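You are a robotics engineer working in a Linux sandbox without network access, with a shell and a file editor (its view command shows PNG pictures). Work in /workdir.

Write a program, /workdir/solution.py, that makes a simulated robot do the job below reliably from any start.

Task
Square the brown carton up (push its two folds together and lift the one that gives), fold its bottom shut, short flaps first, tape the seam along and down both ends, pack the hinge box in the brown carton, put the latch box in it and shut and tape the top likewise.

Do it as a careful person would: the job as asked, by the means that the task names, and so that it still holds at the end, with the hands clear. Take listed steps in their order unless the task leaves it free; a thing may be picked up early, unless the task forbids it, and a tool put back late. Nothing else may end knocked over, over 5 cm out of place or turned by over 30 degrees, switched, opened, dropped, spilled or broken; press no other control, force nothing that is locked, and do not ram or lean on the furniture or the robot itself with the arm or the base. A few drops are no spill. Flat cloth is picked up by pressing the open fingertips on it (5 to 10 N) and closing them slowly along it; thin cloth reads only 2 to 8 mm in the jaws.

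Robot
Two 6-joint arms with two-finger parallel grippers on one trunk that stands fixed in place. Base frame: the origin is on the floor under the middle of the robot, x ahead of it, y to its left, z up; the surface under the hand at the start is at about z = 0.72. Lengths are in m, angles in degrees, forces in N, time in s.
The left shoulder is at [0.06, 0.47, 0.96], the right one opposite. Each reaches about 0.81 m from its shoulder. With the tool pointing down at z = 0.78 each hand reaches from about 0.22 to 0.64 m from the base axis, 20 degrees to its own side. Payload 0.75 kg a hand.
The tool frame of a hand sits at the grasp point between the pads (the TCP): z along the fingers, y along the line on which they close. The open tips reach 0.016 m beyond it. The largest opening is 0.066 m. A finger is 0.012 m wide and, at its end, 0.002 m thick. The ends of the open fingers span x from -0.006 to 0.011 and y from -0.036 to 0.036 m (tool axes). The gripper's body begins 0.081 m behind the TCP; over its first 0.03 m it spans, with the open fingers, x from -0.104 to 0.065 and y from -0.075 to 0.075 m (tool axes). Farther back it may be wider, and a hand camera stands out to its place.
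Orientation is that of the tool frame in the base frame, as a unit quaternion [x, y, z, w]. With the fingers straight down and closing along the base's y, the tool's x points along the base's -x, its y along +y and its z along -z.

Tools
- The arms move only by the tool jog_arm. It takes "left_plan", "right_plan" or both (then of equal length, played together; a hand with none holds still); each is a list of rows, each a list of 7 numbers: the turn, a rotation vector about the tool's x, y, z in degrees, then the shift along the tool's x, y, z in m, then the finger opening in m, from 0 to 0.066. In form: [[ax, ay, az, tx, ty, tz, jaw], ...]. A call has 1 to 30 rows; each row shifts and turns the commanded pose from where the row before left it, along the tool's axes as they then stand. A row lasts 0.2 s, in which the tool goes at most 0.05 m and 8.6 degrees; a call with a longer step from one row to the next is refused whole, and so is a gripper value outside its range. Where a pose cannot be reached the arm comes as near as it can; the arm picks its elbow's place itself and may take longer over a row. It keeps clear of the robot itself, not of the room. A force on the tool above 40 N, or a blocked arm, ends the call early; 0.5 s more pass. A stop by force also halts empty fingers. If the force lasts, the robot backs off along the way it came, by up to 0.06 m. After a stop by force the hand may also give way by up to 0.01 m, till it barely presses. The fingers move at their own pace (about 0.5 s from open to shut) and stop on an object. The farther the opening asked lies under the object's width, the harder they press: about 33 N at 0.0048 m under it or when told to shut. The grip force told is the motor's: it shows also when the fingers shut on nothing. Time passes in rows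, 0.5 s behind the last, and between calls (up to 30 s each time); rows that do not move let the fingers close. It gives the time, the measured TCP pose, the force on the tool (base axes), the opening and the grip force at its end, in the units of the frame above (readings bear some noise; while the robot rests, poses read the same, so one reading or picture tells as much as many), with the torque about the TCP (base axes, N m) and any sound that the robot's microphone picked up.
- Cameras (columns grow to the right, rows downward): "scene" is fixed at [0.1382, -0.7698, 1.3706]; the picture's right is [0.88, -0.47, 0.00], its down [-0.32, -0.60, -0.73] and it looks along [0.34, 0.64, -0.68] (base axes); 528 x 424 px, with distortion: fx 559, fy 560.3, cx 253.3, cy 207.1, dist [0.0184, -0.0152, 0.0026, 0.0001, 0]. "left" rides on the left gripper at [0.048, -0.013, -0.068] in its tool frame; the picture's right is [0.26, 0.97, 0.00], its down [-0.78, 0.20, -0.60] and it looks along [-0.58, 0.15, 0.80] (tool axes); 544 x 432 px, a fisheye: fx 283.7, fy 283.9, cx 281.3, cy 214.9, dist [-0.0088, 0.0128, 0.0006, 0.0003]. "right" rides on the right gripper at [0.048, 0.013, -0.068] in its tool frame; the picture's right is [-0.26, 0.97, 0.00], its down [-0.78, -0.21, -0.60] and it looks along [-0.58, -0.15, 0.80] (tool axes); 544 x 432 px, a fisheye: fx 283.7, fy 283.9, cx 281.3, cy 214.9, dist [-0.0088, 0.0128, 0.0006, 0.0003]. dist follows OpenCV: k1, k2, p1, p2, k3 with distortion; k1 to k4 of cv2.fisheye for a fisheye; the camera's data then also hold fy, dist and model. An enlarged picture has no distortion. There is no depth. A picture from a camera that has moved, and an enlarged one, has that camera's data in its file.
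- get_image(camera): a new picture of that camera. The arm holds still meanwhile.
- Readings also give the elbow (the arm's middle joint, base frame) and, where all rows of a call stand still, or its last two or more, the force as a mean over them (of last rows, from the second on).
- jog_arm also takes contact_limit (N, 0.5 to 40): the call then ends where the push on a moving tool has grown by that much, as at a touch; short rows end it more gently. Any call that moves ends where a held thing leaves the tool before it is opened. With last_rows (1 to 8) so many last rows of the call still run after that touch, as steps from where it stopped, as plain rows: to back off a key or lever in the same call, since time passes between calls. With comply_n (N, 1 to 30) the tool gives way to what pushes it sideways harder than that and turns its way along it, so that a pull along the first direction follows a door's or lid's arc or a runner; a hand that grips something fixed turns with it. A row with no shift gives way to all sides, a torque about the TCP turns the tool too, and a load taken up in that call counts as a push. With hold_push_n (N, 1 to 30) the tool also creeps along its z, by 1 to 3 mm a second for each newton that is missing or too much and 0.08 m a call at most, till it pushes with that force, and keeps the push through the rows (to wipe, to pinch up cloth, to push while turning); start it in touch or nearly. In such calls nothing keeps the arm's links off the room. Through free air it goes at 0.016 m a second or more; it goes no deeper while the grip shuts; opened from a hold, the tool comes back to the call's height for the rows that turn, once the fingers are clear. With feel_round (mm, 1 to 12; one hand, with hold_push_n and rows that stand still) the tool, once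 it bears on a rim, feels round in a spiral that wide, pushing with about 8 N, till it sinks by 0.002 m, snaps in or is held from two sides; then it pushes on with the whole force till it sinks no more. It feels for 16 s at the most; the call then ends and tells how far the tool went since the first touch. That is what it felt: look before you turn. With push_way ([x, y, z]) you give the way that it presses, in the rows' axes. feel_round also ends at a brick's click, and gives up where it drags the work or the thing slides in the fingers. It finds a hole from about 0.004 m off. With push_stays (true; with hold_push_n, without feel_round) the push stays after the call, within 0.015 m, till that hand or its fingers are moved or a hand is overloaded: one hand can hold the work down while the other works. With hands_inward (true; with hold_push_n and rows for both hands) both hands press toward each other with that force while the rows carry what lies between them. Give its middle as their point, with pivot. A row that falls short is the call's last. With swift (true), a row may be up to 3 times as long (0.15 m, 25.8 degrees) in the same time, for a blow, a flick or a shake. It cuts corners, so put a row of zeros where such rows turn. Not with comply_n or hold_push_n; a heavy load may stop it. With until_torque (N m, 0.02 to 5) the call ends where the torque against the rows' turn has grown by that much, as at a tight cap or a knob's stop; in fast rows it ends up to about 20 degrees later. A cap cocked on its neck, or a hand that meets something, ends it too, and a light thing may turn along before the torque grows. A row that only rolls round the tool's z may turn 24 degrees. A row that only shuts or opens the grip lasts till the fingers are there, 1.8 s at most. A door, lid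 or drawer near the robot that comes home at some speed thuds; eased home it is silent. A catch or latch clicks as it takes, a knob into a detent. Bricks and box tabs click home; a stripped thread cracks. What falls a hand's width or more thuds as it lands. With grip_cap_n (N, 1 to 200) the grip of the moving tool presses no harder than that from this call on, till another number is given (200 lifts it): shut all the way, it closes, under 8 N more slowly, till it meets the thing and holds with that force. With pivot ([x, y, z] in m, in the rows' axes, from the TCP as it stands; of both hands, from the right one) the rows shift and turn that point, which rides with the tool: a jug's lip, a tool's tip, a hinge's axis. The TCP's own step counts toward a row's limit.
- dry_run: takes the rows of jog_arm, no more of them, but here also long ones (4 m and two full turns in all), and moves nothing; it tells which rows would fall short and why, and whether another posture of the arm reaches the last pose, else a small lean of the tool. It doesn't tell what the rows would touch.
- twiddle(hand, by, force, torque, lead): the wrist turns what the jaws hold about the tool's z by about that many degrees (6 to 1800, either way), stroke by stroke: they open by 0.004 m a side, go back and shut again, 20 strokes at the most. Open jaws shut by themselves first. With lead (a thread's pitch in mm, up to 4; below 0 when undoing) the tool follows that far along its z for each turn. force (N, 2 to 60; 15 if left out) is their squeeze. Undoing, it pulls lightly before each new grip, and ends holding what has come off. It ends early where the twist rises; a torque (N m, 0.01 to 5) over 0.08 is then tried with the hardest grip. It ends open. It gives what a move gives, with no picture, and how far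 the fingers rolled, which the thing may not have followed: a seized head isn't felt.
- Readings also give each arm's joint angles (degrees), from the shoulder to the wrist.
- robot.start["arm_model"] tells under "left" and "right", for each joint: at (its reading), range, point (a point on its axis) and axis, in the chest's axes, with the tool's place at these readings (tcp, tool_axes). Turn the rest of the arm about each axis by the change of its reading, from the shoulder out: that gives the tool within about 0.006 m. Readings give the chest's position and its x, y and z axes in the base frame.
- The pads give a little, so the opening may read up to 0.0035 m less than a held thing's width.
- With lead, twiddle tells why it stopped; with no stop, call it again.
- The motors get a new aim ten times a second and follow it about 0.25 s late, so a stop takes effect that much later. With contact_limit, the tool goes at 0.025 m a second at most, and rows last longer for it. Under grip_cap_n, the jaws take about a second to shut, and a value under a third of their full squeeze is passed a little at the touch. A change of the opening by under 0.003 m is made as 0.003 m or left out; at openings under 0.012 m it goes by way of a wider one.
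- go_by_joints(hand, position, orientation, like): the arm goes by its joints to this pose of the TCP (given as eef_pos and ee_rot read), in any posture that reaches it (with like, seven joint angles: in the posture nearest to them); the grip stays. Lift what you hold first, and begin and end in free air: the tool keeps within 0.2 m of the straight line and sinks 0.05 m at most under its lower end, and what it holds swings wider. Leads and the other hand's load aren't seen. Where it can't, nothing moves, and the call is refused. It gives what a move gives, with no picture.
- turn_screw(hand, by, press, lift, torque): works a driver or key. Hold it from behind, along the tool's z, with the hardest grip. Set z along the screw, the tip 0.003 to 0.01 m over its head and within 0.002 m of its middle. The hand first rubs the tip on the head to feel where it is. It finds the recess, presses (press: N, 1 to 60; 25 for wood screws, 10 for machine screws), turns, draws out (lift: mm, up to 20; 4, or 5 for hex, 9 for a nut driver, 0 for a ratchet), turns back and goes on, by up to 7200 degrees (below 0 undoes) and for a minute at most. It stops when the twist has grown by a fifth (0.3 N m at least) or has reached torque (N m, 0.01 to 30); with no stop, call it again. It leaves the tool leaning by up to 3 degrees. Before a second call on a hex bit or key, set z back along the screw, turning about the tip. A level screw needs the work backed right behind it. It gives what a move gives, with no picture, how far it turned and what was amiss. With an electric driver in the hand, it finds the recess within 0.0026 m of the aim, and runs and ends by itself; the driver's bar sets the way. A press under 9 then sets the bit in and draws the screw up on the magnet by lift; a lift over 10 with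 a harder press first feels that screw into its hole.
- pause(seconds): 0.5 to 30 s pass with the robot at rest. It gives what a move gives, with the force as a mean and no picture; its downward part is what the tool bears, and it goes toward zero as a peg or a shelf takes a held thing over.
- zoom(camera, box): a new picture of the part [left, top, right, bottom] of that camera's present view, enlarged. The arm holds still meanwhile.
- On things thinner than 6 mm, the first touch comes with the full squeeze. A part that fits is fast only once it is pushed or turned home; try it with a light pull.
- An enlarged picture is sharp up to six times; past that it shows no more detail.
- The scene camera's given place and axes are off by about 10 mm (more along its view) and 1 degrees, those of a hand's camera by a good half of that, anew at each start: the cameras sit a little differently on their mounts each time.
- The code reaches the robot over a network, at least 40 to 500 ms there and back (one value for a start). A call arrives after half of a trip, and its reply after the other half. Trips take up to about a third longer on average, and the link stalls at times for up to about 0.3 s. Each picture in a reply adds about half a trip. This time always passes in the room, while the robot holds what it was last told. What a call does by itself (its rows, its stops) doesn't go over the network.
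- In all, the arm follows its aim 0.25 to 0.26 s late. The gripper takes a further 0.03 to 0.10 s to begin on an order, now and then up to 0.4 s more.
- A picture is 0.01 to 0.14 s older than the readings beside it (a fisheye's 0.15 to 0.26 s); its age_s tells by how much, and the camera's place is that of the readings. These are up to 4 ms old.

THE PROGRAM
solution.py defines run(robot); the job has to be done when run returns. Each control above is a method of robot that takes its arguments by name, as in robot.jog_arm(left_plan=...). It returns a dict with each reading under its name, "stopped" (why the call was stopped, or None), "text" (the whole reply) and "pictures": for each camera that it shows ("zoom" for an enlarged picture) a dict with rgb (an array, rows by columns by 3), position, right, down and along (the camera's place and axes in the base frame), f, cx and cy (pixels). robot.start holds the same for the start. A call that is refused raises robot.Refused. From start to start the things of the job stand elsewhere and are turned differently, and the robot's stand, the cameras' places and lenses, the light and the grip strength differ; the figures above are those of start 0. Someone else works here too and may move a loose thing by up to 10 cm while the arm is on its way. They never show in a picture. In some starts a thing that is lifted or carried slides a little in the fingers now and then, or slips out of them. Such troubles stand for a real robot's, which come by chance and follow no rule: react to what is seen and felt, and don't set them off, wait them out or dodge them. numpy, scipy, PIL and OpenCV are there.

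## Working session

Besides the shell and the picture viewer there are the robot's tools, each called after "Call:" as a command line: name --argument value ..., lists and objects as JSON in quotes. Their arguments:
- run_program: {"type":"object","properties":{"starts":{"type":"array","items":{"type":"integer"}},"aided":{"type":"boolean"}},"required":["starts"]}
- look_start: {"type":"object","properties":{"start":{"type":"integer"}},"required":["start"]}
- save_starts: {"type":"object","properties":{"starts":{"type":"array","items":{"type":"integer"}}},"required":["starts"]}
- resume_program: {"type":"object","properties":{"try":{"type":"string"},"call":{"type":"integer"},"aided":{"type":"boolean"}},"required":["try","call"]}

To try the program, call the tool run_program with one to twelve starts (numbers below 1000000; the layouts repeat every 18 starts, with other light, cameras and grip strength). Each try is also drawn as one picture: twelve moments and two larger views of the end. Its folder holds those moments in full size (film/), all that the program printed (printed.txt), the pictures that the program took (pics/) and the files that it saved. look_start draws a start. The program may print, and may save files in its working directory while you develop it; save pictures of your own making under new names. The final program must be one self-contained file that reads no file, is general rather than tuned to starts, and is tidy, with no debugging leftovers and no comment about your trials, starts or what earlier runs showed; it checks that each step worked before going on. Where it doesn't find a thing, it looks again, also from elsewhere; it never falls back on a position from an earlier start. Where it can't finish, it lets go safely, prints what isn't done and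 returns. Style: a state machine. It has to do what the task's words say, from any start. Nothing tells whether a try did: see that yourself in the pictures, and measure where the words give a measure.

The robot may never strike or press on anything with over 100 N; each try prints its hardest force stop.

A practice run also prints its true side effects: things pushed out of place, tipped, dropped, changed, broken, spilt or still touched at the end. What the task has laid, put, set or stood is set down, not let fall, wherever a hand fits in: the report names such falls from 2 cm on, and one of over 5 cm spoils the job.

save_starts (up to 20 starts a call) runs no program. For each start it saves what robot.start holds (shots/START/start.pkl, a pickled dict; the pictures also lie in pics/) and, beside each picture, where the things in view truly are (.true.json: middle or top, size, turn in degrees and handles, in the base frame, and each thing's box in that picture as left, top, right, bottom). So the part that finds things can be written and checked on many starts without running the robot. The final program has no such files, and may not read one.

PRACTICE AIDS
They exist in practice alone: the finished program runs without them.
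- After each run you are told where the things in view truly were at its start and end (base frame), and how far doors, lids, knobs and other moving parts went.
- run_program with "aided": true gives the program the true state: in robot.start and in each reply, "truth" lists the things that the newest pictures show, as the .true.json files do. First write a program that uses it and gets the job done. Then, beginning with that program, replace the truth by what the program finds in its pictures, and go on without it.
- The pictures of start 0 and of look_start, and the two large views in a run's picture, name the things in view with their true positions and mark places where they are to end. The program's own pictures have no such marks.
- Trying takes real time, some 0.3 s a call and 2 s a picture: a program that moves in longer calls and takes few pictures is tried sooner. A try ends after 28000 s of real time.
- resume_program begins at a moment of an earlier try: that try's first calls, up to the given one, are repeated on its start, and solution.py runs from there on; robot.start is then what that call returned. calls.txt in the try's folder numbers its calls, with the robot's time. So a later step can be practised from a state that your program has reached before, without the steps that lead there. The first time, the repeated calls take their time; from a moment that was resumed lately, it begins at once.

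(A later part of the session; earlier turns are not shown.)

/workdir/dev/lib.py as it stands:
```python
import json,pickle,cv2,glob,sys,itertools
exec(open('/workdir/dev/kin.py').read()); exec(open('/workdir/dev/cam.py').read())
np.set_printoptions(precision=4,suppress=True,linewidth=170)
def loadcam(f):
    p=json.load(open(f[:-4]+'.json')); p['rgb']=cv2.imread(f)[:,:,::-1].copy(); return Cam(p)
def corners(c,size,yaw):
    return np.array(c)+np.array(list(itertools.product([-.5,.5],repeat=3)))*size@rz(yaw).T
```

```bash
cd /workdir/fin; cat m6_*.py m7_*.py
```

```text
# ---------------------------------------------------------------- where the hands go to look

REST = np.array([13.0, -8, 111, 0, 77, 13])
# Joint angles that differ widely and all show the middle of the table, so that each joint's offset shows by itself.
WIDE_TOUR = {'left': [(25, 45, 50, 40, 105, -30), (30, -25, 150, 95, 45, -25), (15, 35, 85, 75, 90, 90),
                      (75, 10, 95, -15, 30, 145), (75, 15, 120, -100, 35, -5)],
             'right': [(80, 40, 70, -40, 110, -15), (80, 35, 55, -20, 105, 95), (15, 20, 80, 20, 70, 150),
                       (15, -30, 145, 65, 40, 50), (0, 25, 85, 35, 100, -15)]}
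CLOSE_TOUR = {'left': [(45, 40, 60, 0, 85, -40), (0, 15, 110, 65, 95, -65), (40, 40, 45, -5, 100, -140),
                       (70, 10, 125, -85, 30, -10), (80, 40, 65, -30, 60, 70), (45, -20, 140, 100, 20, 85),
                       (-5, 25, 100, 70, 85, 50)],
              'right': [(10, -15, 145, 70, 65, -90), (-5, -40, 135, 40, 60, -95), (35, 40, 50, -5, 105, -125),
                        (70, 0, 140, -105, 40, -90), (75, 10, 115, -35, 50, 55), (60, 45, 45, 10, 90, 120),
                        (20, 40, 80, 65, 95, 70)]}
HAND_CORNERS = np.array([(x, y, z) for xs, ys, z in (((-0.006, 0.011), (-0.036, 0.036), 0.016),
                                                     ((-0.03, 0.02), (-0.075, 0.075), -0.081),
                                                     ((-0.104, 0.065), (-0.03, 0.03), -0.075),
                                                     ((-0.104, 0.035), (-0.03, 0.03), -0.13),
                                                     ((-0.04, 0.04), (-0.04, 0.04), -0.22)) for x in xs for y in ys])
STAND_FRONT, STAND_TOP = 0.168, 0.83  # the plate that carries the arms


def easy_joints(hand, target, longest=0.57):
    """Joint angles for a pose that is well within the arm's range and clear of its stand, or None."""
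    if np.linalg.norm(stretch(hand, target)) > longest:
        return None
    q, corners = joints(hand, target), apply(target, HAND_CORNERS)
    in_range = (np.minimum(q - LIMITS[:, 0], LIMITS[:, 1] - q) > [12, 5, 12, 12, 12, 12]).all() and q[4] > 18
    clear = ((corners[:, 0] > STAND_FRONT + 0.012) | (corners[:, 2] > STAND_TOP + 0.025)).all()
    return q if in_range and clear else None


def easy_path(hand, path):
    """Whether the arm passes through all these poses in one posture."""
    angles = [easy_joints(hand, target, 0.58) for target in path]
    return all(q is not None for q in angles) and (np.abs(np.diff(angles, axis=0)) < 120).all()


def viewpoint(hand, mount, target, way, distance):
    """Joint angles at which the camera sees the target about that way, in the part of the picture above the fingers."""
    outward = unit((np.asarray(target) - shoulder(hand)) * [1, 1, 0])
    for slant in (0, 0.2, -0.2, 0.4, -0.4, 0.7):
        sight = unit(unit(way) + slant * outward)
        tools = [pose(target - sight * distance, pointing(sight, [0.6, 0.8, 0.01]) @ rz(roll) @ rx(-19)) @ inverse(mount)
                 for roll in range(0, 360, 10)]
        choices = [q for q in (easy_joints(hand, tool) for tool in tools) if q is not None]
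        if choices:
            return min(choices, key=lambda q: np.linalg.norm(q - REST))
    raise StepFailed(f'the {hand} camera cannot be brought to a viewpoint')


# ---------------------------------------------------------------- how the hands stand to the things
# The carton's seam runs from the right hand (side -1) to the left (side +1). Its mouth lies between the short hinges.

ROLLER, ROLLER_RADIUS = (0.1415, -0.0505, 0), 0.012
TAPING_GRIP = at([-0.027, -0.017, -0.014], ry(-45) @ DOWN @ rz(180))  # a grip is the hand's pose in the thing's frame
BUTT_GRIP = pose([-0.125, 0.017, 0.002], DOWN)  # for the gun when it is tipped
HOVER = 0.12


def leaning(side, lean, roll=0):
    """The axes of a hand that reaches over the carton from its own side."""
    return ry(side * lean) @ rz(90 - 90 * side) @ DOWN @ rz(roll)


def touching(point, normal, axes):
    """The pose in which the edge of the shut fingertips touches a face at that point."""
    return at(point + np.abs(np.asarray(normal) @ axes) @ [0.0085, 0.002, 0] * np.asarray(normal), axes)


def on_flat(side, along, lean=15):
    """Open fingertips on the flat carton, which slopes down to its left fold."""
    top = np.interp(along, [LONG - SHORT, LONG + SHORT], [0.0122, 0.007])
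    return touching([along, 0, top], UP, leaning(side, lean, 180))


def dragging(start, end):
    """Paths that draw the flat carton to a place, and where it gets to. Only the two hands together can turn it."""
    choices = [(end, {'left': on_flat(1, 0.1, lean), 'right': on_flat(-1, -0.1)}) for lean in (15, 30)]
    choices += [((*end[:2], start[2]), {'right': on_flat(-1, along)}) for along in (-0.02, -0.1)]
    for place, holds in choices:
        frames = [blend(on_table(start), on_table(place), share) for share in np.linspace(0, 1, 9)]
        paths = {hand: [frame @ hold for frame in frames] for hand, hold in holds.items()}
        if all(easy_path(hand, [raised(path[0], HOVER), *path, raised(path[-1], HOVER)]) for hand, path in paths.items()):
            return paths, place
    raise StepFailed('the flat carton is out of reach')


def on_flap(hinge, axes, angle, radius, gap, face=1):
    """The pose of a hand on a flap's outer (1) or inner (-1) face, and the way in which it pushes."""
    flap = hinge @ pose(axes=ry(-angle))
    normal = face * flap[:3, 0]
    return touching(apply(flap, [face * (CARD / 2 + gap), 0, radius]), normal, axes), -normal


def long_hinge(side, past_middle):
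    return pose([-side * past_middle, -side * (SHORT + CARD / 2), LONG_HINGE - SHORT_HINGE], rz(-90 * side))


def folding_short(side, angle, gap=0.0, radius=0.056):
    lean = np.interp(angle, [0, 90, 120, 143], [40, 32, 24, 17])
    return on_flap(pose([side * (LONG + CARD / 2), 0, 0], rz(90 - 90 * side)), leaning(side, lean), angle, radius, gap)


def folding_long(side, angle, gap=0.0, radius=None):
    radius = radius or np.interp(angle, [0, 90], [0.062, 0.05])
    return on_flap(long_hinge(side, 0.003), rx(side * np.interp(angle, [-10, 30], [0, 8])) @ leaning(side, 36, 14), angle, radius, gap)


def spreading_long(side, angle):
    return on_flap(long_hinge(side, 0.008), leaning(side, 30, -12), angle, 0.055, 0.0, -1)


def shoving(side, gap=0.0):
    return at([side * (END + gap + 0.002), 0, -0.022], leaning(side, 26, 90 * side))


def turning(side, tilt, axis, ends, gap=0.0):
    """Holding the carton by its end walls, tilted about an axis (y, z) and just touching the table with its lowest edge.

    The right hand's open tips turn it, the left hand's shut ones are its pivot. ends are the heights of its two ends.
    """
    edges = np.array([(0, y, z) for y in (-SHORT - CARD, SHORT + CARD) for z in ends]) @ rx(tilt).T
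    point = rx(tilt) @ [side * (END + gap), *axis] - UP * edges[:, 2].min()
    if side > 0:
        return touching(point, [1, 0, 0], leaning(1, 42, 90))
    return touching(point, [-1, 0, 0], rx(tilt + 12) @ ry(14 * cos(tilt + 12)) @ pointing([1, 0, 0], [0, -1, 0]))


def rolling(x, z, rake):
    """The pose of the gun with its roller there in the plane of the seam, raked forward by that angle."""
    return at([x, 0.004, z], ry(rake) @ pointing([0, 1, 0], [-1, 0, 0]), ROLLER)


def straddling(x, z):
    """Open fingertips that hold both long flaps down."""
    return touching([x, 0, z], UP, leaning(1, 42))


def beside_seam(z):
    """Shut fingertips that hold the carton from the far side, out of the gun's way."""
    return at([0.04, -0.056, z + 0.0056], rx(41) @ ry(18) @ rz(-90) @ DOWN)


def way_to(thing, grip):
    """The hand's poses on its way to a thing: for a look, for a look from close by, and on into the grip."""
    if thing == GUN:
        return [thing.frame() @ shifted(grip, by) for by in ([-0.02, 0, 0.16], [-0.02, 0, 0.065], [-0.012, 0, 0.012], 0)]
    return [thing.frame() @ backed(grip, by) for by in (HOVER, 0.045, 0.012, 0)]


def sliding(gun, place):
    """A grip for sliding the gun to a place, and where it gets to with that one grip."""
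    turn = wrap(place[2] - gun.place[2])
    for most, flip in itertools.product((90, 45), (0, 180)):
        end = replace(gun, place=(*place[:2], gun.place[2] + np.clip(turn, -most, most)))
        grip = at([-0.07, 0.017, -0.012] if gun.tipped else [-0.0475, -0.017, -0.012], DOWN @ rz(flip))
        if easy_path('right', way_to(gun, grip) + way_to(end, grip)[::-1]):
            return grip, end
    raise StepFailed('the tape gun is out of reach')


def righting(gun):
    """The hand's path that turns a tipped gun over. Lifted by its butt, the gun swings in the jaws and hangs nose down.

    A nod of the hand sets it plumb. After half a turn, another nod brings its nose forward, and it is laid down again.
    """
    def hand(ahead, up, nod=0, yaw=0):
        return gun.frame() @ pose(BUTT_GRIP[:3, 3] + [ahead, 0, up], ry(-nod) @ rz(yaw) @ DOWN)

    length, ahead, up = 0.278, 0.15, 0.32
    slopes = np.arange(0, 61, 10)
    arc = [(2 * ahead * (1 - cos(slope)), length * sin(slope)) for slope in slopes]
    return ([hand(*point) for point in arc[1:]] + [hand(ahead, up, nod) for nod in (0, 30)]
            + [hand(ahead, up, 0, yaw) for yaw in range(0, 181, 45)] + [hand(ahead, up, 30, 180)]
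            + [hand(*point, slope / 2, 180) for point, slope in zip(arc, slopes)][::-1])


def carrying(box, beds, tilts=(0, 14, -14, 28, -28, 36, -36), along=0.0):
    """A grip for a box, the handiest of some frames to set it down on, and the left hand's pose for that.

    Where the box is hard to reach, the hand comes at it askew, and it turns in line as the jaws shut.
    """
    def grip_with(axes):
        return at([along, 0, box.height / 2 - 0.017], axes @ DOWN)

    choices = []
    for tilt in tilts:
        puts = [(bed, raised(bed, box.height / 2) @ grip_with(ry(-tilt))) for bed in beds]
        puts = [(bed, put, easy_joints('left', put)) for bed, put in puts]
        for yaw, lean, flip in itertools.product((0, 10, -10, 20, -20), (0, 10, -10, 18, -18), (0, 180)):
            grip = pose(axes=rz(flip)) @ grip_with(rz(yaw) @ rx(lean) @ ry(-tilt))
            hover, *_, taking = way_to(box, grip)
            first = easy_joints('left', taking, 0.588)
            if first is not None and easy_joints('left', hover, 0.588) is not None:
                reach = max(np.linalg.norm(stretch('left', taking)) - 0.55, 0)
                cost = abs(yaw) + 2 * abs(lean) + 0.4 * abs(tilt) + 400 * reach + 0.03 * np.abs(first - REST).sum()
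                choices += [(cost + 0.03 * np.abs(first - last).sum() + 40 * apart(taking, put)[0], grip, bed, put)
                            for bed, put, last in puts if last is not None]
    if not choices:
        raise StepFailed(f'the {box.name} is out of reach')
    return min(choices, key=lambda choice: choice[0])[1:]
```

```bash
cd /workdir/fin; cat m8_*.py
```

```text
# ---------------------------------------------------------------- what the hands do

FLAT_PLACE, FOLD_PLACE, TAPE_PLACE = (0.41, -0.03, 90), (0.345, 0.03, 90), (0.355, -0.13, 132)
GUN_PLACE, RIGHTING_PLACE = (0.43, -0.55, 8), (0.44, -0.53, -38)
BOX_PLACES = [(0.3, 0.33, 0), (0.3, 0.33, 180)] + [(0.54, 0.3, heading) for heading in range(0, 360, 45)]
BOTH_SHUT = {hand: SHUT for hand in SIDE}
BOTH_OPEN = {hand: OPEN for hand in SIDE}
HAND_AT = {side: hand for hand, side in SIDE.items()}
NO_PUSH = {hand: NO_FORCE for hand in SIDE}
STICKING_PUSH = 5.2  # what the roller needs to make the tape hold on a wall


def each(make):
    """Something for each hand, made from its side."""
    return {hand: make(side) for hand, side in SIDE.items()}


def steps(start, end, longest):
    return np.linspace(start, end, 1 + max(1, math.ceil(abs(end - start) / longest)))


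def parked(box):
    return any(near(box.place, place, 0.02, 25) for place in BOX_PLACES)


def draw_clear(arms, hand):
    """Draws a hand back along its fingers and then up above the carton, as far as the arm reaches."""
    path = [backed(arms[hand].aim, 0.02)]
    while path[-1][2, 3] < 0.96 and np.linalg.norm(stretch(hand, raised(path[-1], 0.02))) < 0.59:
        path.append(raised(path[-1], 0.02))
    arms.move({hand: path}, step=0.02)


def drag_flat(arms, place, paths):
    """Draws the flat carton over the table with the open fingertips."""
    def over(index, *heights):
        return {hand: [raised(path[index], height) for height in heights] for hand, path in paths.items()}

    arms.swing(over(0, HOVER), jaw={hand: OPEN for hand in paths}, hold=2)
    check_flat(arms.picture('right'), place)
    arms.move(over(0, 0.012), step=0.02, free=True)
    arms.move(over(0, 0.004, 0, 0), step=0.005, push={hand: -(3 if hand == 'left' else 6) * UP for hand in paths})
    arms.move({hand: path[1:] for hand, path in paths.items()}, step=0.012, turn=4)
    arms.move(over(-1, 0, 0.005), push={hand: NO_FORCE for hand in paths})
    arms.move(over(-1, HOVER))


class Squaring:
    """The hands at the two folds of the lying carton. The right fold gives: its short wall rises round a crease.

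    The right jaws stand a little open, so that the lower finger on the table sets the upper tip at the fold's height.
    """

    AXES = {'left': pointing([-0.85, 0, -1], [1, 0, -0.85]), 'right': pointing([0.8, 0, -1], [1, 0, 0.8])}
    SPAN = 0.371  # from fold to fold

    def __init__(self, arms, carton, gap):
        self.arms, self.place, self.gaps = arms, carton.sheared(0).place, {'left': SHUT, 'right': gap}
        self.frame = on_table(self.place)
        self.crease = np.array([SHORT - LONG, 0, 0.002])

    def spot(self, hand):
        return np.add(TIP, [0, self.gaps[hand] / 2, 0])

    def tip(self, hand):
        return apply(inverse(self.frame) @ self.arms[hand].pose, self.spot(hand))

    def through(self, hand, *points):
        return {hand: [self.frame @ at(point, self.AXES[hand], self.spot(hand)) for point in points]}

    def beside(self, distance, z, hands=SIDE):
        return {hand: self.through(hand, [SIDE[hand] * distance, 0, z + 0.63 * self.gaps[hand]])[hand] for hand in hands}

    def arc(self, radius, *angles, centre=None):
        centre = self.crease if centre is None else centre
        return self.through('right', *[centre + radius * np.array([-cos(angle), 0, sin(angle)]) for angle in angles])

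    def squeeze(self, force, slope=0):
        along = force * np.array([cos(slope), 0, -sin(slope)])
        return {'left': self.frame[:3, :3] @ (along * [-1, 0, 0]), 'right': self.frame[:3, :3] @ along}

    def pry(self):
        """Pushes the folds of the flat carton together and lifts the right one till the walls part."""
        arms = self.arms
        arms.swing(self.beside(0.21, 0.16), jaw=self.gaps, hold=2)
        check_flat(arms.picture('right'), self.place)
        arms.move(self.beside(0.195, 0.015), step=0.02, free=True, hold=1)
        arms.settle(*SIDE)
        arms.move(self.beside(0.194, -0.001), step=0.005, hold=1)
        if max(self.tip(hand)[2] - 0.63 * gap for hand, gap in self.gaps.items()) > 0.005:
            raise StepFailed('a fingertip has landed on the flat carton')
        far = self.tip('right') + [self.SPAN, 0, 0]
        self.crease = np.array([far[0] - 2 * LONG, 0, 0.002])
        arms.move(self.beside(far[0] - 0.003, -0.001, ['left']), step=0.003)
        arms.move(push={'left': self.squeeze(3)['left']}, hold=1)
        arms.move(self.arc(self.SPAN, 0.3, centre=far), step=0.001, push=self.squeeze(4))
        arms.move(self.arc(self.SPAN, 1, 2.5, centre=far), step=0.004, push=self.squeeze(6, 2))
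        arms.move(self.arc(self.SPAN, *[2.5] * 5, centre=far), push=self.squeeze(14, 2), hold=1)
        arms.move(self.arc(0.15, 14, 25), step=0.004, push=self.squeeze(12, 20), hold=1)
        if np.linalg.norm(self.tip('right') - self.crease) < 0.144:
            arms.move(self.arc(0.155, 14, 5), step=0.008, push=NO_PUSH)
            arms.move(self.beside(0.21, 0.004), step=0.008)
            raise StepFailed('a fingertip has slipped off its fold')
        return 25

    def join(self, shear):
        """Takes the folds of a carton that stands partly open between the fingertips."""
        outside = self.arc(0.17, shear)
        self.arms.swing({**self.beside(0.21, 0.16), 'right': [raised(outside['right'][0], 0.08)]}, jaw=self.gaps)
        self.arms.move({**self.beside(0.196, 0.002), **outside}, step=0.015, free=True)
        self.arms.move({**self.beside(0.186, 0), **self.arc(0.147, shear)}, step=0.004)
        return shear

    def bend(self, shear):
        """Bends the carton over so far that it springs back to square."""
        arms = self.arms
        arms.move(self.arc(0.147, shear + 5, shear + 10), step=0.008, push=NO_PUSH)
        arms.move(self.arc(0.147, *steps(shear + 10, 85, 10)[1:]), step=0.008)
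        arms.move(self.through('left', [0.21, 0, 0.01], [0.21, 0, 0.16]), step=0.02)
        arms.move(self.arc(0.148, 95, 105, 115, 125, 131, 137), step=0.008)
        arms.pause(3)
        arms.move(self.arc(0.152, 120, 105, 90), step=0.008)
        arms.move({'right': [raised(self.arc(0.19, 80)['right'][0], up) for up in (0, 0.06)]}, step=0.015)


def clamp(arms, hold, way, jaw, force):
    """Carries the carton between both hands, which press on its end walls.

    hold(side, stage, gap) is a hand's pose at a stage from 0 to 1; way is a list of stages and of lifts.
    """
    def through(*points):
        return each(lambda side: [raised(hold(side, stage, gap), lift) for stage, gap, lift in points])

    def inward(stage):
        return each(lambda side: force * unit(hold(side, stage, 0)[:3, 3] - hold(side, stage, 0.01)[:3, 3]))

    arms.swing(through((0, 0.035, 0.15)), jaw=jaw)
    arms.move(through((0, 0.022, 0)), free=True)
    arms.move(through((0, 0.002, 0)), step=0.008, free=True)
    arms.move(through(*[(0, 0, 0)] * 3), push=inward(0))
    arms.move(through((way[0][0], 0, way[0][1])), step=0.004)
    arms.move(through(*[(stage, 0, lift) for stage, lift in way[1:]]), step=0.013, turn=4.5, push=inward(1))
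    arms.move(through((1, 0, 0)), step=0.004)
    arms.move(through((1, 0, 0), (1, 0, 0), (1, 0.025, 0)), step=0.01, push=NO_PUSH)
    arms.move(through((1, 0.035, 0.15)))


def shove(arms, mouth, place):
    end = raised(on_table(place), mouth[2, 3] - TABLE)
    clamp(arms, lambda side, stage, gap: blend(mouth, end, stage) @ shoving(side, gap),
          [(stage, 0.006) for stage in np.linspace(0, 1, 7)], BOTH_SHUT, 13)


def turn_over(arms, start, end, tilts, axis, ends):
    def hold(side, stage, gap):
        tilt = tilts[0] + (tilts[1] - tilts[0]) * stage
        return blend(on_table(start), on_table(end), stage) @ turning(side, tilt, axis, ends, gap)

    stages = steps(0, 1, 10 / abs(tilts[1] - tilts[0]))
    clamp(arms, hold, [(stage, 0.016 if 0 < stage < 1 else 0.012) for stage in stages], {'left': SHUT, 'right': OPEN}, 12)


def sweep_flaps(arms, mouth, touch, start, end, force, step):
    """Both hands follow a pair of flaps from one angle to another, pushing harder and harder up to that force."""
    arms.move(each(lambda side: [mouth @ touch(side, angle)[0] for angle in steps(start, end, 15)[1:]]), step=step,
              push=each(lambda side: force * mouth[:3, :3] @ touch(side, end)[1]))


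def withdraw(arms, mouth, outward, up):
    arms.move(each(lambda side: [shifted(arms[HAND_AT[side]].aim, mouth[:3, :3] @ [side * outward, 0, up])]))


def spread_longs(arms, mouth, angle):
    """Bends the long flaps outward, so that the hands fit in between them."""
    arms.swing(each(lambda side: [raised(mouth @ spreading_long(side, 20)[0], 0.07)]), jaw=BOTH_SHUT)
    arms.move(each(lambda side: [mouth @ spreading_long(side, 20)[0]]), free=True)
    sweep_flaps(arms, mouth, spreading_long, 20, -angle, 6, 0.01)
    arms.pause(4)
    sweep_flaps(arms, mouth, spreading_long, -angle, -0.3 * angle, 0, 0.02)
    withdraw(arms, mouth, 0.03, 0.08)


def fold_shorts(arms, mouth):
    """Folds the short flaps in and well past level, so that they spring back to level."""
    arms.swing(each(lambda side: [raised(mouth @ folding_short(side, 0, 0.03)[0], 0.08)]), jaw=BOTH_SHUT)
    arms.move(each(lambda side: [mouth @ folding_short(side, 0, 0.02)[0]]), free=True)
    sweep_flaps(arms, mouth, folding_short, 0, 90, 6, 0.01)
    sweep_flaps(arms, mouth, folding_short, 90, 145, 13, 0.008)
    arms.pause(5)
    sweep_flaps(arms, mouth, folding_short, 145, 75, 0, 0.012)
    withdraw(arms, mouth, 0.04, 0.1)


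def fold_longs(arms, mouth, angles):
    start = dict(zip((-1, 1), angles))
    outside = each(lambda side: mouth @ folding_long(side, start[side], 0.016, FLAP + 0.006)[0])
    arms.swing(each(lambda side: [shifted(outside[HAND_AT[side]], mouth[:3, :3] @ [side * 0.05, 0, 0.045])]), jaw=BOTH_SHUT)
    arms.move({hand: [target] for hand, target in outside.items()}, step=0.015, free=True)
    angle = min(angles)
    for end, force in ((25, 5), (60, 8), (91, 11)):
        if end > angle:
            sweep_flaps(arms, mouth, folding_long, angle, end, force, 0.008)
            angle = end
    arms.pause(5)
    sweep_flaps(arms, mouth, folding_long, angle, 35, 0, 0.01)
    withdraw(arms, mouth, 0.06, 0.08)


@dataclass
class Load:
    """A thing in the jaws, the way by which the hand came to it, and the weight that the hand bears."""
    thing: Thing
    grip: np.ndarray
    way: list
    weight: float = 0


def take(arms, thing, grip):
    """Takes hold of a thing, looking twice on the way whether it still lies there. Returns the load."""
    hand = thing.hand
    arms.swing({hand: way_to(thing, grip)[:1]}, jaw={hand: thing.opening}, hold=2)
    thing = locate_again(thing, arms.picture(hand), 0.02)
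    arms.move({hand: way_to(thing, grip)[1:2]}, step=0.02, free=True)
    arms.settle(hand)
    thing = locate_again(thing, arms.picture(hand), 0.008)
    way = way_to(thing, grip)
    arms.move({hand: way[2:]}, step=0.012)
    arms.move(jaw={hand: SHUT}, hold=4)
    if abs(arms[hand].gap - thing.width) > 0.005:
        let_go(arms, hand, thing.opening, way[-2::-1])
        raise StepFailed(f'the jaws have missed the {thing.name}')
    arms[hand].load = Load(thing, grip, way)
    return arms[hand].load


def let_go(arms, hand, opening, way):
    arms[hand].load = None
    arms.move(jaw={hand: opening}, hold=3)
    arms.move({hand: way}, step=0.025)


def put_back(arms, hand, sinking=0.03):
    """Sets the load down where it was taken from. On the way across it may sink by that much."""
    load = arms[hand].load
    taken = load.way[-1]
    arms.swing({hand: [raised(taken, max(0.15, arms[hand].aim[2, 3] - taken[2, 3] - sinking))]}, step=0.025)
    arms.move({hand: [raised(taken, 0.018)]}, step=0.015)
    arms.move({hand: [taken]}, step=0.004)
    load.weight = 0
    arms.move({hand: [taken] * 2})
    let_go(arms, hand, load.thing.opening, load.way[-2::-1])


def lower_box(arms, put, beyond=0.0):
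    """Lowers a box step by step, if need be beyond that pose, till the hand stays behind: the box may have slid."""
    def behind():
        return arms['left'].pose[2, 3] - arms['left'].aim[2, 3]

    arms.move({'left': [raised(put, 0.016)]}, step=0.012, hold=1)
    in_air = behind()
    if in_air > 0.016:
        raise StepFailed('the box has met something on its way down')
    for height in steps(0.012, -0.004 - beyond, 0.004):
        arms.move({'left': [raised(put, height)]}, hold=1)
        if behind() - in_air > 0.003:
            return


def park_box(arms, box, grip, put):
    taken = take(arms, box, grip).way[-1]
    arms.move({'left': [raised(taken, 0.05)]}, step=0.015)
    arms.swing({'left': [raised(blend(taken, put, share), 0.05) for share in (0.33, 0.67, 1)]}, step=0.025)
    lower_box(arms, put)
    let_go(arms, 'left', OPEN, [backed(put, HOVER)])


def pack_box(arms, box, floor, filled):
    """Sets a box down across the middle of the carton's floor, on top of what fills it to that height."""
    grip, bed, put = carrying(box, [floor @ pose([0, -0.005, filled], rz(-90))], tilts=(14,), along=0.014)
    above = raised(put, TABLE + 0.19 - bed[2, 3])
    taken = take(arms, box, grip).way[-1]
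    arms.move({'left': [raised(taken, 0.19)]}, step=0.025)
    arms.swing({'left': [above]}, step=0.025, hold=2)
    arms.settle('left')
    lower_box(arms, put, filled)
    let_go(arms, 'left', box.width + 0.014, [raised(above, 0.02)])


def slide_gun(arms, end):
    load = arms['right'].load
    way = way_to(end, load.grip)
    arms.move({'right': [raised(load.way[-1], 0.002), raised(way[-1], 0.002), way[-1]]}, step=0.008, turn=4)
    let_go(arms, 'right', GUN.opening, way[-2::-1])


def right_gun(arms):
    path = righting(arms['right'].load.thing)
    arms.move({'right': path}, step=0.012, turn=6, hold=1)
    let_go(arms, 'right', GUN.opening, [raised(path[-1], HOVER)])


def carry_gun(arms, frame):
    """Lifts the gun and brings it to a pose. The hand's camera tells how it has sunk or slid in the jaws on the way."""
    load = arms['right'].load
    before = locate_held(GUN, arms.picture('right'), load.grip)
    load.weight = GUN.weight
    arms.move({'right': [raised(load.way[-1], 0.02)]}, step=0.005)
    arms.move({'right': [raised(load.way[-1], 0.15)]}, step=0.015)
    arms.swing({'right': [frame @ load.grip]}, step=0.02, hold=2)
    load.grip = load.grip @ inverse(before) @ locate_held(GUN, arms.picture('right'), load.grip)


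def roller_push(arm, way):
    """How hard the gun's roller presses that way. The torque about the tool's z tells it with the least friction."""
    gun, axis, tcp = arm.pose @ inverse(arm.load.grip), arm.pose[:3, 2], arm.pose[:3, 3]
    of_weight = np.cross(apply(gun, GUN.middle) - tcp, -GUN.weight * UP)
    return axis @ (arm.torque - of_weight) / (axis @ np.cross(apply(gun, ROLLER) - tcp, -way))


def run_tape(arms, mouth):
    """Rolls the gun up the right end, along the seam and down the left end, while the left hand holds the flaps."""
    wall, top = END + ROLLER_RADIUS, 0.017
    carry_gun(arms, mouth @ rolling(-wall - 0.06, 0.03, -30))
    grip = arms['right'].load.grip

    def roll(force, *points, step=0.006):
        arms.move({'right': [mouth @ rolling(*point) @ grip for point in points]}, step=step, turn=4,
                  push={'right': mouth[:3, :3] @ force})

    def roll_end(side, start, end, rake):
        """The gun gives in the jaws, so the hand goes on against the wall till the tape is pressed hard enough."""
        for x in side * (wall - steps(0, 0.018, 0.003)):
            roll((-7 * side, 0, 0), (x, start, rake))
            if roller_push(arms['right'], -side * mouth[:3, 0]) > STICKING_PUSH:
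                break
        roll((-7.5 * side, 0, 0), (x, end, rake))

    arms.swing({'left': [mouth @ straddling(0.06, 0.14), mouth @ straddling(0.02, 0.075)]}, jaw={'left': OPEN})
    arms.move({'left': [mouth @ straddling(0.02, 0.007)]}, step=0.01, push={'left': -11 * UP})
    arms['right'].contact = apply(inverse(grip), ROLLER)
    roll(NO_FORCE, (-wall - 0.02, -0.035, -38), (-wall - 0.004, -0.035, -38))
    roll_end(-1, -0.035, -0.008, -38)
    roll(NO_FORCE, (-wall - 0.003, 0.006, -30), (-0.121, 0.021, -22), (-0.11, 0.024, -14), (-0.1, 0.021, -8))
    roll((0, 0, -6), (-0.098, top, -8))
    roll((1, 0, -6), (-0.055, top, 3))
    arms.move({'left': [mouth @ straddling(0.02, 0.015), mouth @ straddling(0.03, 0.05)]}, step=0.008, push={'left': NO_FORCE})
    arms.swing({'left': [mouth @ beside_seam(0.04)]}, jaw={'left': SHUT})
    arms.move({'left': [mouth @ beside_seam(0.007)]}, step=0.008, push={'left': -9 * UP})
    roll((1, 0, -6), (-0.01, top, 10), (0.03, top, 18), (0.07, top, 27), (0.102, top, 34))
    roll(NO_FORCE, (0.113, 0.019, 40), (0.125, 0.015, 46), (wall + 0.006, 0.002, 52), (wall + 0.006, -0.012, 52))
    roll_end(1, -0.013, -0.035, 52)
    roll(NO_FORCE, (wall, -0.035, 52), (wall + 0.015, -0.035, 48))
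    roll(NO_FORCE, (wall + 0.035, 0, 30), (wall + 0.035, 0.05, 10), (wall + 0.03, 0.11, 0), step=0.011)
    arms['right'].contact = TIP
    held = arms['left'].aim
    arms.move({'left': [held, held, shifted(held, [0.02, 0.05, 0.08])]}, push={'left': NO_FORCE})
```

```bash
cd /workdir/fin; cat m9_*.py; cat lib.py V.py S.sh L.sh
```

```text
# ---------------------------------------------------------------- the job

class State(Enum):
    """The steps of the job. Each looks first: it goes on if its aim is reached, else it acts and is entered again."""
    CALIBRATE = 'finding the flat carton'
    PARK_BOXES = 'making room'
    FETCH_FLAT = 'drawing the flat carton near'
    READY_GUN = 'laying the tape gun ready'
    RECALIBRATE = 'measuring the flat carton'
    SQUARE = 'squaring the carton up'
    STAND_UP = 'standing the carton up'
    SPREAD = 'opening the long flaps'
    PACK = 'packing the boxes'
    FOLD_SHORTS = 'folding the short flaps'
    FOLD_LONGS = 'folding the long flaps'
    TAPE = 'taping the seam'
    TURN_OVER = 'turning the carton over'
    RETURN_GUN = 'putting the tape gun back'
    FINISHED = 'finished'


LOOKOUTS = {'left': list(itertools.product((0.42, 0.3, 0.54), (0.14, 0.02, 0.27, -0.09, 0.39))),
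            'right': list(itertools.product((0.43, 0.31, 0.55), (-0.52, -0.38, -0.66)))}
FOLD_GAPS = (0.0125, 0.014, 0.0115)  # openings of the right jaws for squaring, taken in turn
MOST_VISITS = 12


class Job:
    def __init__(self, robot):
        self.arms = Arms(robot)
        self.calibration = Calibration({hand: self.arms[hand].mount for hand in SIDE})
        self.state, self.end = State.CALIBRATE, 'bottom'
        self.visits = Counter()
        self.carton, self.guesses, self.views = None, [], []
        self.spots, self.gun_home = {}, None
        self.packed, self.lifted = [], None

    # ------------------------------------------------------------ looking

    def rest(self, *hands):
        self.arms.swing({hand: [REST] for hand in hands or SIDE})

    def view(self, hand, target, way=(0.15, 0, -1), distance=0.36):
        self.arms.swing({hand: [viewpoint(hand, self.arms[hand].mount, target, way, distance)]}, jaw={hand: OPEN}, hold=2)
        return self.arms.picture(hand)

    def find(self, thing):
        """Looks for a thing where it should be, then farther and farther off."""
        first = self.spots.get(thing, LOOKOUTS[thing.hand][0])
        for spot in sorted({first, *LOOKOUTS[thing.hand]}, key=lambda spot: math.dist(spot, first)):
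            found = locate(thing, self.view(thing.hand, (*spot, TABLE + 0.02)))
            if found:
                self.spots[thing] = found.place[:2]
                return found
        raise StepFailed(f'the {thing.name} is not to be seen')

    def note_flat(self, place):
        self.carton, self.guesses = Carton(tuple(place), ON_SIDE, FLAT), []

    def tour(self, poses):
        """Looks at the flat carton from all sides, and so learns the errors of the arms."""
        self.rest()
        views = []
        for hand in SIDE:
            for q in poses[hand]:
                self.arms.swing({hand: [np.array(q, float)]}, jaw={hand: OPEN}, hold=2)
                views.append(self.arms.picture(hand))
            self.rest(hand)
        self.note_flat(self.calibration.add(views))
        for hand in SIDE:
            self.arms[hand].set_errors(*self.calibration.errors(hand, self.calibration.values))

    def look(self):
        """Finds out how the carton stands, unless that is known. Returns the frame of its mouth."""
        aims = list(self.guesses)
        for _ in range(4):
            if not aims:
                break
            aim = aims.pop(0)
            target, heading = (*aim.place[:2], TABLE + aim.height), aim.place[2]
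            self.arms.swing(each(lambda side: [viewpoint(HAND_AT[side], self.arms[HAND_AT[side]].mount, target,
                                                         rz(heading) @ [-0.6 * side, -0.1, -0.8], 0.38)]), jaw=BOTH_OPEN, hold=2)
            self.views = [self.arms.picture(hand) for hand in SIDE]
            found = locate_carton(self.views, self.guesses)
            if found and near(found.place, aim.place, 0.05, 25):
                self.carton, self.guesses, aims = found, [], []
            elif found:
                self.guesses.insert(0, found)
                aims.insert(0, found)
        if self.guesses:
            raise StepFailed('the carton is not to be seen as it should stand')
        return self.carton.mouth

    def expect(self, **changes):
        """Notes what the next action should make of the carton."""
        self.guesses = [replace(self.carton, **changes), self.carton]

    # ------------------------------------------------------------ bringing things to their places

    def bring_to(self, place, distance=0.025, angle=10):
        """Returns the frame of the carton's mouth, once the carton stands at that place."""
        for _ in range(3):
            mouth = self.look()
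            if near(self.carton.place, place, distance, angle):
                return mouth
            self.expect(place=place)
            shove(self.arms, mouth, place)
        raise StepFailed('the carton does not come to its place')

    def park(self, box):
        others = [self.spots[other] for other in BOXES if other != box and other not in self.packed]
        free = [place for place in BOX_PLACES if all(math.dist(place[:2], other) > 0.125 for other in others)]
        grip, bed, put = carrying(box, [on_table(place) for place in free])
        park_box(self.arms, box, grip, put)
        self.spots[box] = tuple(bed[:2, 3])

    def take_gun(self, gun, grip):
        load = take(self.arms, gun, grip)
        self.gun_home = self.gun_home or load.thing.place

    def gun_at(self, place, distance, angle):
        """Returns the gun if it lies at that place with its roll up, and takes the next step towards that if not."""
        gun = self.find(GUN)
        if not gun.tipped and near(gun.place, place, distance, angle):
            return gun
        if gun.tipped and near(gun.place, RIGHTING_PLACE, 0.03, 8):
            self.take_gun(gun, BUTT_GRIP)
            right_gun(self.arms)
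        else:
            grip, end = sliding(gun, RIGHTING_PLACE if gun.tipped else place)
            self.take_gun(gun, grip)
            slide_gun(self.arms, end)
            self.spots[GUN] = end.place[:2]
        return None

    # ------------------------------------------------------------ the states

    def calibrate(self):
        self.tour(WIDE_TOUR)
        return State.PARK_BOXES

    def park_boxes(self):
        astray = [box for box in map(self.find, BOXES) if not parked(box)]
        if astray:
            self.park(max(astray, key=lambda box: box.place[1]))
            return State.PARK_BOXES
        self.rest('left')
        return State.FETCH_FLAT

    def fetch_flat(self):
        view = self.view('right', (*self.carton.place[:2], TABLE), (0.3, 0.5, -1), 0.4)
        self.note_flat(locate_flat(view, self.carton.place))
        start = self.carton.place
        if near(start, FLAT_PLACE, 0.015, 5):
            self.rest()
            return State.READY_GUN
        turn = np.clip(wrap(FLAT_PLACE[2] - start[2]), -40, 40)
        paths, end = dragging(start, (*FLAT_PLACE[:2], start[2] + turn))
        drag_flat(self.arms, start, paths)
        self.note_flat(end)
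        self.rest('left')
        return State.FETCH_FLAT

    def ready_gun(self):
        return State.RECALIBRATE if self.gun_at(GUN_PLACE, 0.02, 8) else State.READY_GUN

    def recalibrate(self):
        if len(self.calibration.rounds) < 2:
            self.tour(CLOSE_TOUR)
        return State.SQUARE

    def square(self):
        self.look()
        carton = self.carton
        if carton.shear > 76:
            return State.STAND_UP
        if carton.shear < 8 and not near(carton.place, FLAT_PLACE, 0.025, 8):
            return State.FETCH_FLAT
        self.guesses = [carton.sheared(shear) for shear in (SQUARE, FLAT, 65, 40, 18)]
        hands = Squaring(self.arms, carton, FOLD_GAPS[(self.visits[self.state, self.end] - 1) % len(FOLD_GAPS)])
        hands.bend(hands.pry() if carton.shear < 8 else hands.join(carton.shear))
        return State.SQUARE

    def stand_up(self):
        self.look()
        if self.carton.height == ON_FLAPS:
            return State.SPREAD
        start = self.carton.place
        self.expect(place=FOLD_PLACE, height=ON_FLAPS)
        turn_over(self.arms, start, FOLD_PLACE, (-90, 0), (-0.017, 0), (-ON_FLAPS, ON_FLAPS))
        return State.STAND_UP

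    def spread(self):
        mouth = self.bring_to(FOLD_PLACE)
        bend, enough = (50, -15) if self.end == 'bottom' else (72, -32)
        if max(self.carton.longs) < enough:
            return State.FOLD_SHORTS if self.end == 'bottom' else State.PACK
        self.expect(longs=(24 - bend, 24 - bend))
        spread_longs(self.arms, mouth, bend)
        return State.SPREAD

    def pack(self):
        mouth = self.bring_to(FOLD_PLACE)
        if len(self.packed) == len(BOXES):
            return State.FOLD_SHORTS
        self.rest('right')
        box = BOXES[len(self.packed)]
        if box == self.lifted and shows_inside(self.view('left', mouth[:3, 3], (0, -0.1, -1), 0.3), mouth, box):
            self.packed.append(box)
            return State.PACK
        box = self.find(box)
        if parked(box):
            self.lifted = box
            self.expect()
            pack_box(self.arms, box, raised(on_table(self.carton.place), CARD), sum(other.height for other in self.packed))
            self.packed.append(box)
        else:
            if math.dist(box.place[:2], self.carton.place[:2]) < 0.25:
                self.bring_to(TAPE_PLACE)
            self.park(self.find(box))
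        return State.PACK

    def fold_shorts(self):
        mouth = self.bring_to(FOLD_PLACE)
        if min(self.carton.shorts) > 72:
            return State.FOLD_LONGS
        self.expect(shorts=(86, 86))
        fold_shorts(self.arms, mouth)
        return State.FOLD_SHORTS

    def fold_longs(self):
        mouth = self.bring_to(FOLD_PLACE)
        angles = self.carton.longs
        if min(angles) > 38:
            return State.TAPE
        self.expect(longs=(53, 53))
        fold_longs(self.arms, mouth, angles)
        return State.FOLD_LONGS

    def tape(self):
        mouth = self.bring_to(TAPE_PLACE, 0.015, 5)
        if self.carton.shut and min(tape_tints(self.views, mouth)) > 0.15:
            return State.TURN_OVER if self.end == 'bottom' else State.RETURN_GUN
        if not self.carton.shut and min(self.carton.longs) < 30:
            return State.FOLD_LONGS
        self.rest('right')
        self.expect()
        gun = self.gun_at(GUN_PLACE, 0.03, 12)
        if gun:
            self.take_gun(gun, TAPING_GRIP)
            self.expect(shut=True)
            run_tape(self.arms, mouth)
            put_back(self.arms, 'right', 0.19)
        self.rest('right')
        return State.TAPE

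    def turn_over(self):
        self.look()
        if self.carton.height == ON_BOTTOM:
            self.end = 'top'
            return State.SPREAD
        if self.carton.height == ON_FLAPS:
            self.bring_to(FOLD_PLACE)
        start, tilt = self.carton.place, 0 if self.carton.height == ON_FLAPS else -90
        self.guesses = [Carton(FOLD_PLACE, ON_BOTTOM), self.carton, Carton(FOLD_PLACE, ON_SIDE, shut=True)]
        turn_over(self.arms, start, FOLD_PLACE, (tilt, -180), (0, -0.0145), (-ON_FLAPS, ON_BOTTOM + CARD / 2))
        return State.TURN_OVER

    def return_gun(self):
        self.rest()
        if self.gun_home and not self.gun_at(self.gun_home, 0.015, 8):
            return State.RETURN_GUN
        self.rest()
        return State.FINISHED

    # ------------------------------------------------------------ running

    def recover(self):
        """Ends any push, draws the hands clear and puts back what they hold."""
        arms = self.arms
        arms.pause(1)
        for arm in arms.arm.values():
            arm.contact, arm.load = TIP, None if arm.empty else arm.load
        arms.move(push=NO_PUSH)
        for hand in SIDE:
            draw_clear(arms, hand)
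            if arms[hand].load:
                put_back(arms, hand)
        self.rest()
        if self.carton and not self.guesses:
            self.expect()

    def give_up(self):
        print(f'Not done: {self.state.value} (at work on the {self.end}) and the steps after it.')
        return State.FINISHED if self.state == State.RETURN_GUN else State.RETURN_GUN

    def attempt(self, action, what):
        """Says whether an action went through. Whatever goes wrong, the job must get the chance to let go safely."""
        try:
            self.state = action() or self.state
        except Exception as failure:
            print(f'While {what}: {failure}.')
            return False
        return True

    def step(self):
        self.visits[self.state, self.end] += 1
        tired = self.visits[self.state, self.end] > MOST_VISITS
        if not self.attempt(self.give_up if tired else getattr(self, self.state.name.lower()), self.state.value):
            if not any(self.attempt(self.recover, 'drawing the hands clear') for _ in range(3)):
                self.give_up()
                self.state = State.FINISHED


def run(robot):
    job = Job(robot)
    while job.state != State.FINISHED:
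        job.step()
import pickle,sys,glob,json,time
for _m in sorted(glob.glob('/workdir/fin/m[0-9]_*.py')): exec(compile(open(_m).read(),_m,'exec'))
np.set_printoptions(precision=4,suppress=True,linewidth=170)
sys.path.insert(0,'/workdir'); from mont import mont
class Fake:
    class Refused(Exception): pass
    def __init__(s,n): s.start=pickle.load(open(f'/workdir/shots/{n}/start.pkl','rb'))
def startview(n,h):
    a=Arms(Fake(n)); return View(h,a.robot.start['pictures'][h],a[h].reading,a[h].pose,a[h].mount,a[h].gap)
def load(run,tag=None):
    out=[]
    for f in sorted(glob.glob(f'/workdir/runs/{run}/view_*.pkl')):
        d,t,tr=pickle.load(open(f,'rb')); v=View.__new__(View); vars(v).update(d); v.tag=t; v.truth=tr; v.name=f[-7:-4]; v.layers={}
        if tag is None or t in tag: out.append(v)
    return out
def truths(vs):
    t={}
    for v in vs: t.update(v.truth)
    return t

def flat_true(t):
    c=t['brown carton']; return np.r_[apply(pose(c['centre'],rz(c['yaw'])),[0.075,0,0])[:2],c['yaw']+180]
def loadcal(run,tag=None):
    vs=load(run,tag); m,x,G=pickle.load(open(f'/workdir/runs/{run}/cal.pkl','rb')); c=Calibration(m); c.correct(vs,x); return vs,G
def mine(G,t):
    T=G@on_table([*t['centre'][:2],t['yaw']]); return np.array([T[0,3],T[1,3],np.degrees(np.arctan2(T[1,0],T[0,0]))])
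def draw(v,blocks,col=(0,255,0),im=None,crop=None,s=3):
    if im is None: im=cv2.resize(v.rgb[:,:,::-1],None,fx=s,fy=s,interpolation=cv2.INTER_CUBIC)
    o=outline(blocks,v.pose[:3,3],0.004); P=o.points(blocks); U=(v.pixels(P)+0.5)*s-0.5
    for u in U[v.shows(P)]: cv2.circle(im,tuple(map(int,u.round())),1,col,-1)
    if crop:
        c=np.clip((U.min(0)+U.max(0))/2,crop*s,np.array([544,432])*s-crop*s).astype(int); im=im[c[1]-crop*s:c[1]+crop*s,c[0]-crop*s:c[0]+crop*s]
    return im
def mk(d):
    d=dict(d); d.pop('seen',0); d.setdefault('shut',min(d['longs'])>88); return Carton(**d)
def looks(run):
    vs={int(v.name):v for v in load(run)}; out=[]
    for f in sorted(glob.glob(f'/workdir/runs/{run}/look_*.pkl')):
        n=int(f[-7:-4]); e,t=pickle.load(open(f,'rb'))
        if n in vs and n-1 in vs: out.append((n,[vs[n-1],vs[n]],mk(e),t and mk(t)))
    return out
def fmt(c): return 'x %.4f y %.4f h %.1f z %.3f sh %.1f S %.0f %.0f L %.0f %.0f'%(*c.place,c.height,c.shear,*c.shorts,*c.longs)
from lib import *
ims=[]; cols=int(sys.argv[1])
for a in sys.argv[2:]:
    if 'start' in a: vs={int(v.name):v for v in load(a)}; continue
    v=vs[int(a)]; im=v.rgb[:,:,::-1].copy(); cv2.putText(im,v.name+' '+v.hand+' '+v.tag,(60,20),0,0.6,(0,255,255),1); ims.append(im)
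mont(ims,'/tmp/a.png',cols,min(544,1600//cols))
#!/bin/bash
# S.sh RUN : short summary of each start
cd /workdir/runs; for d in $1_start*; do echo "== $d $(tail -1 $d/calls.txt | cut -c1-30) | tints $(grep tints $d/log.txt | tr -d 'tins' | tr -s ' \n' ' ')"
grep -E "  !!|heard: (thud|crack)|None|FAILED|  now|Trace|Error" $d/log.txt | grep -v -E "now (hinge|latch) box.* 0.7[47][0-9]?\] ->" | tr -s ' ' | cut -c1-150 | head -${2:-12}
grep "^\[" $d/log.txt | awk '{print $2}' | uniq -c | awk '$1>2{printf "%s:%s ",$2,$1}END{print ""}'; done
#!/bin/bash
# L.sh START [RUN] : log of a run, shortened
cd /workdir/runs; n=${2:-$(ls -d [0-9]*|tail -1|cut -d_ -f1)}; for d in ${n}_start${1:-*}; do echo "== $d"; grep -v -E '^\s+(File "solution.py", line [0-9]+, in (run|step|move)|~|try: _|job.step|_step|self.state =)' $d/log.txt | grep -v -E '^\s+[~^]+$' | tr -s ' ' | cut -c1-150; done
```

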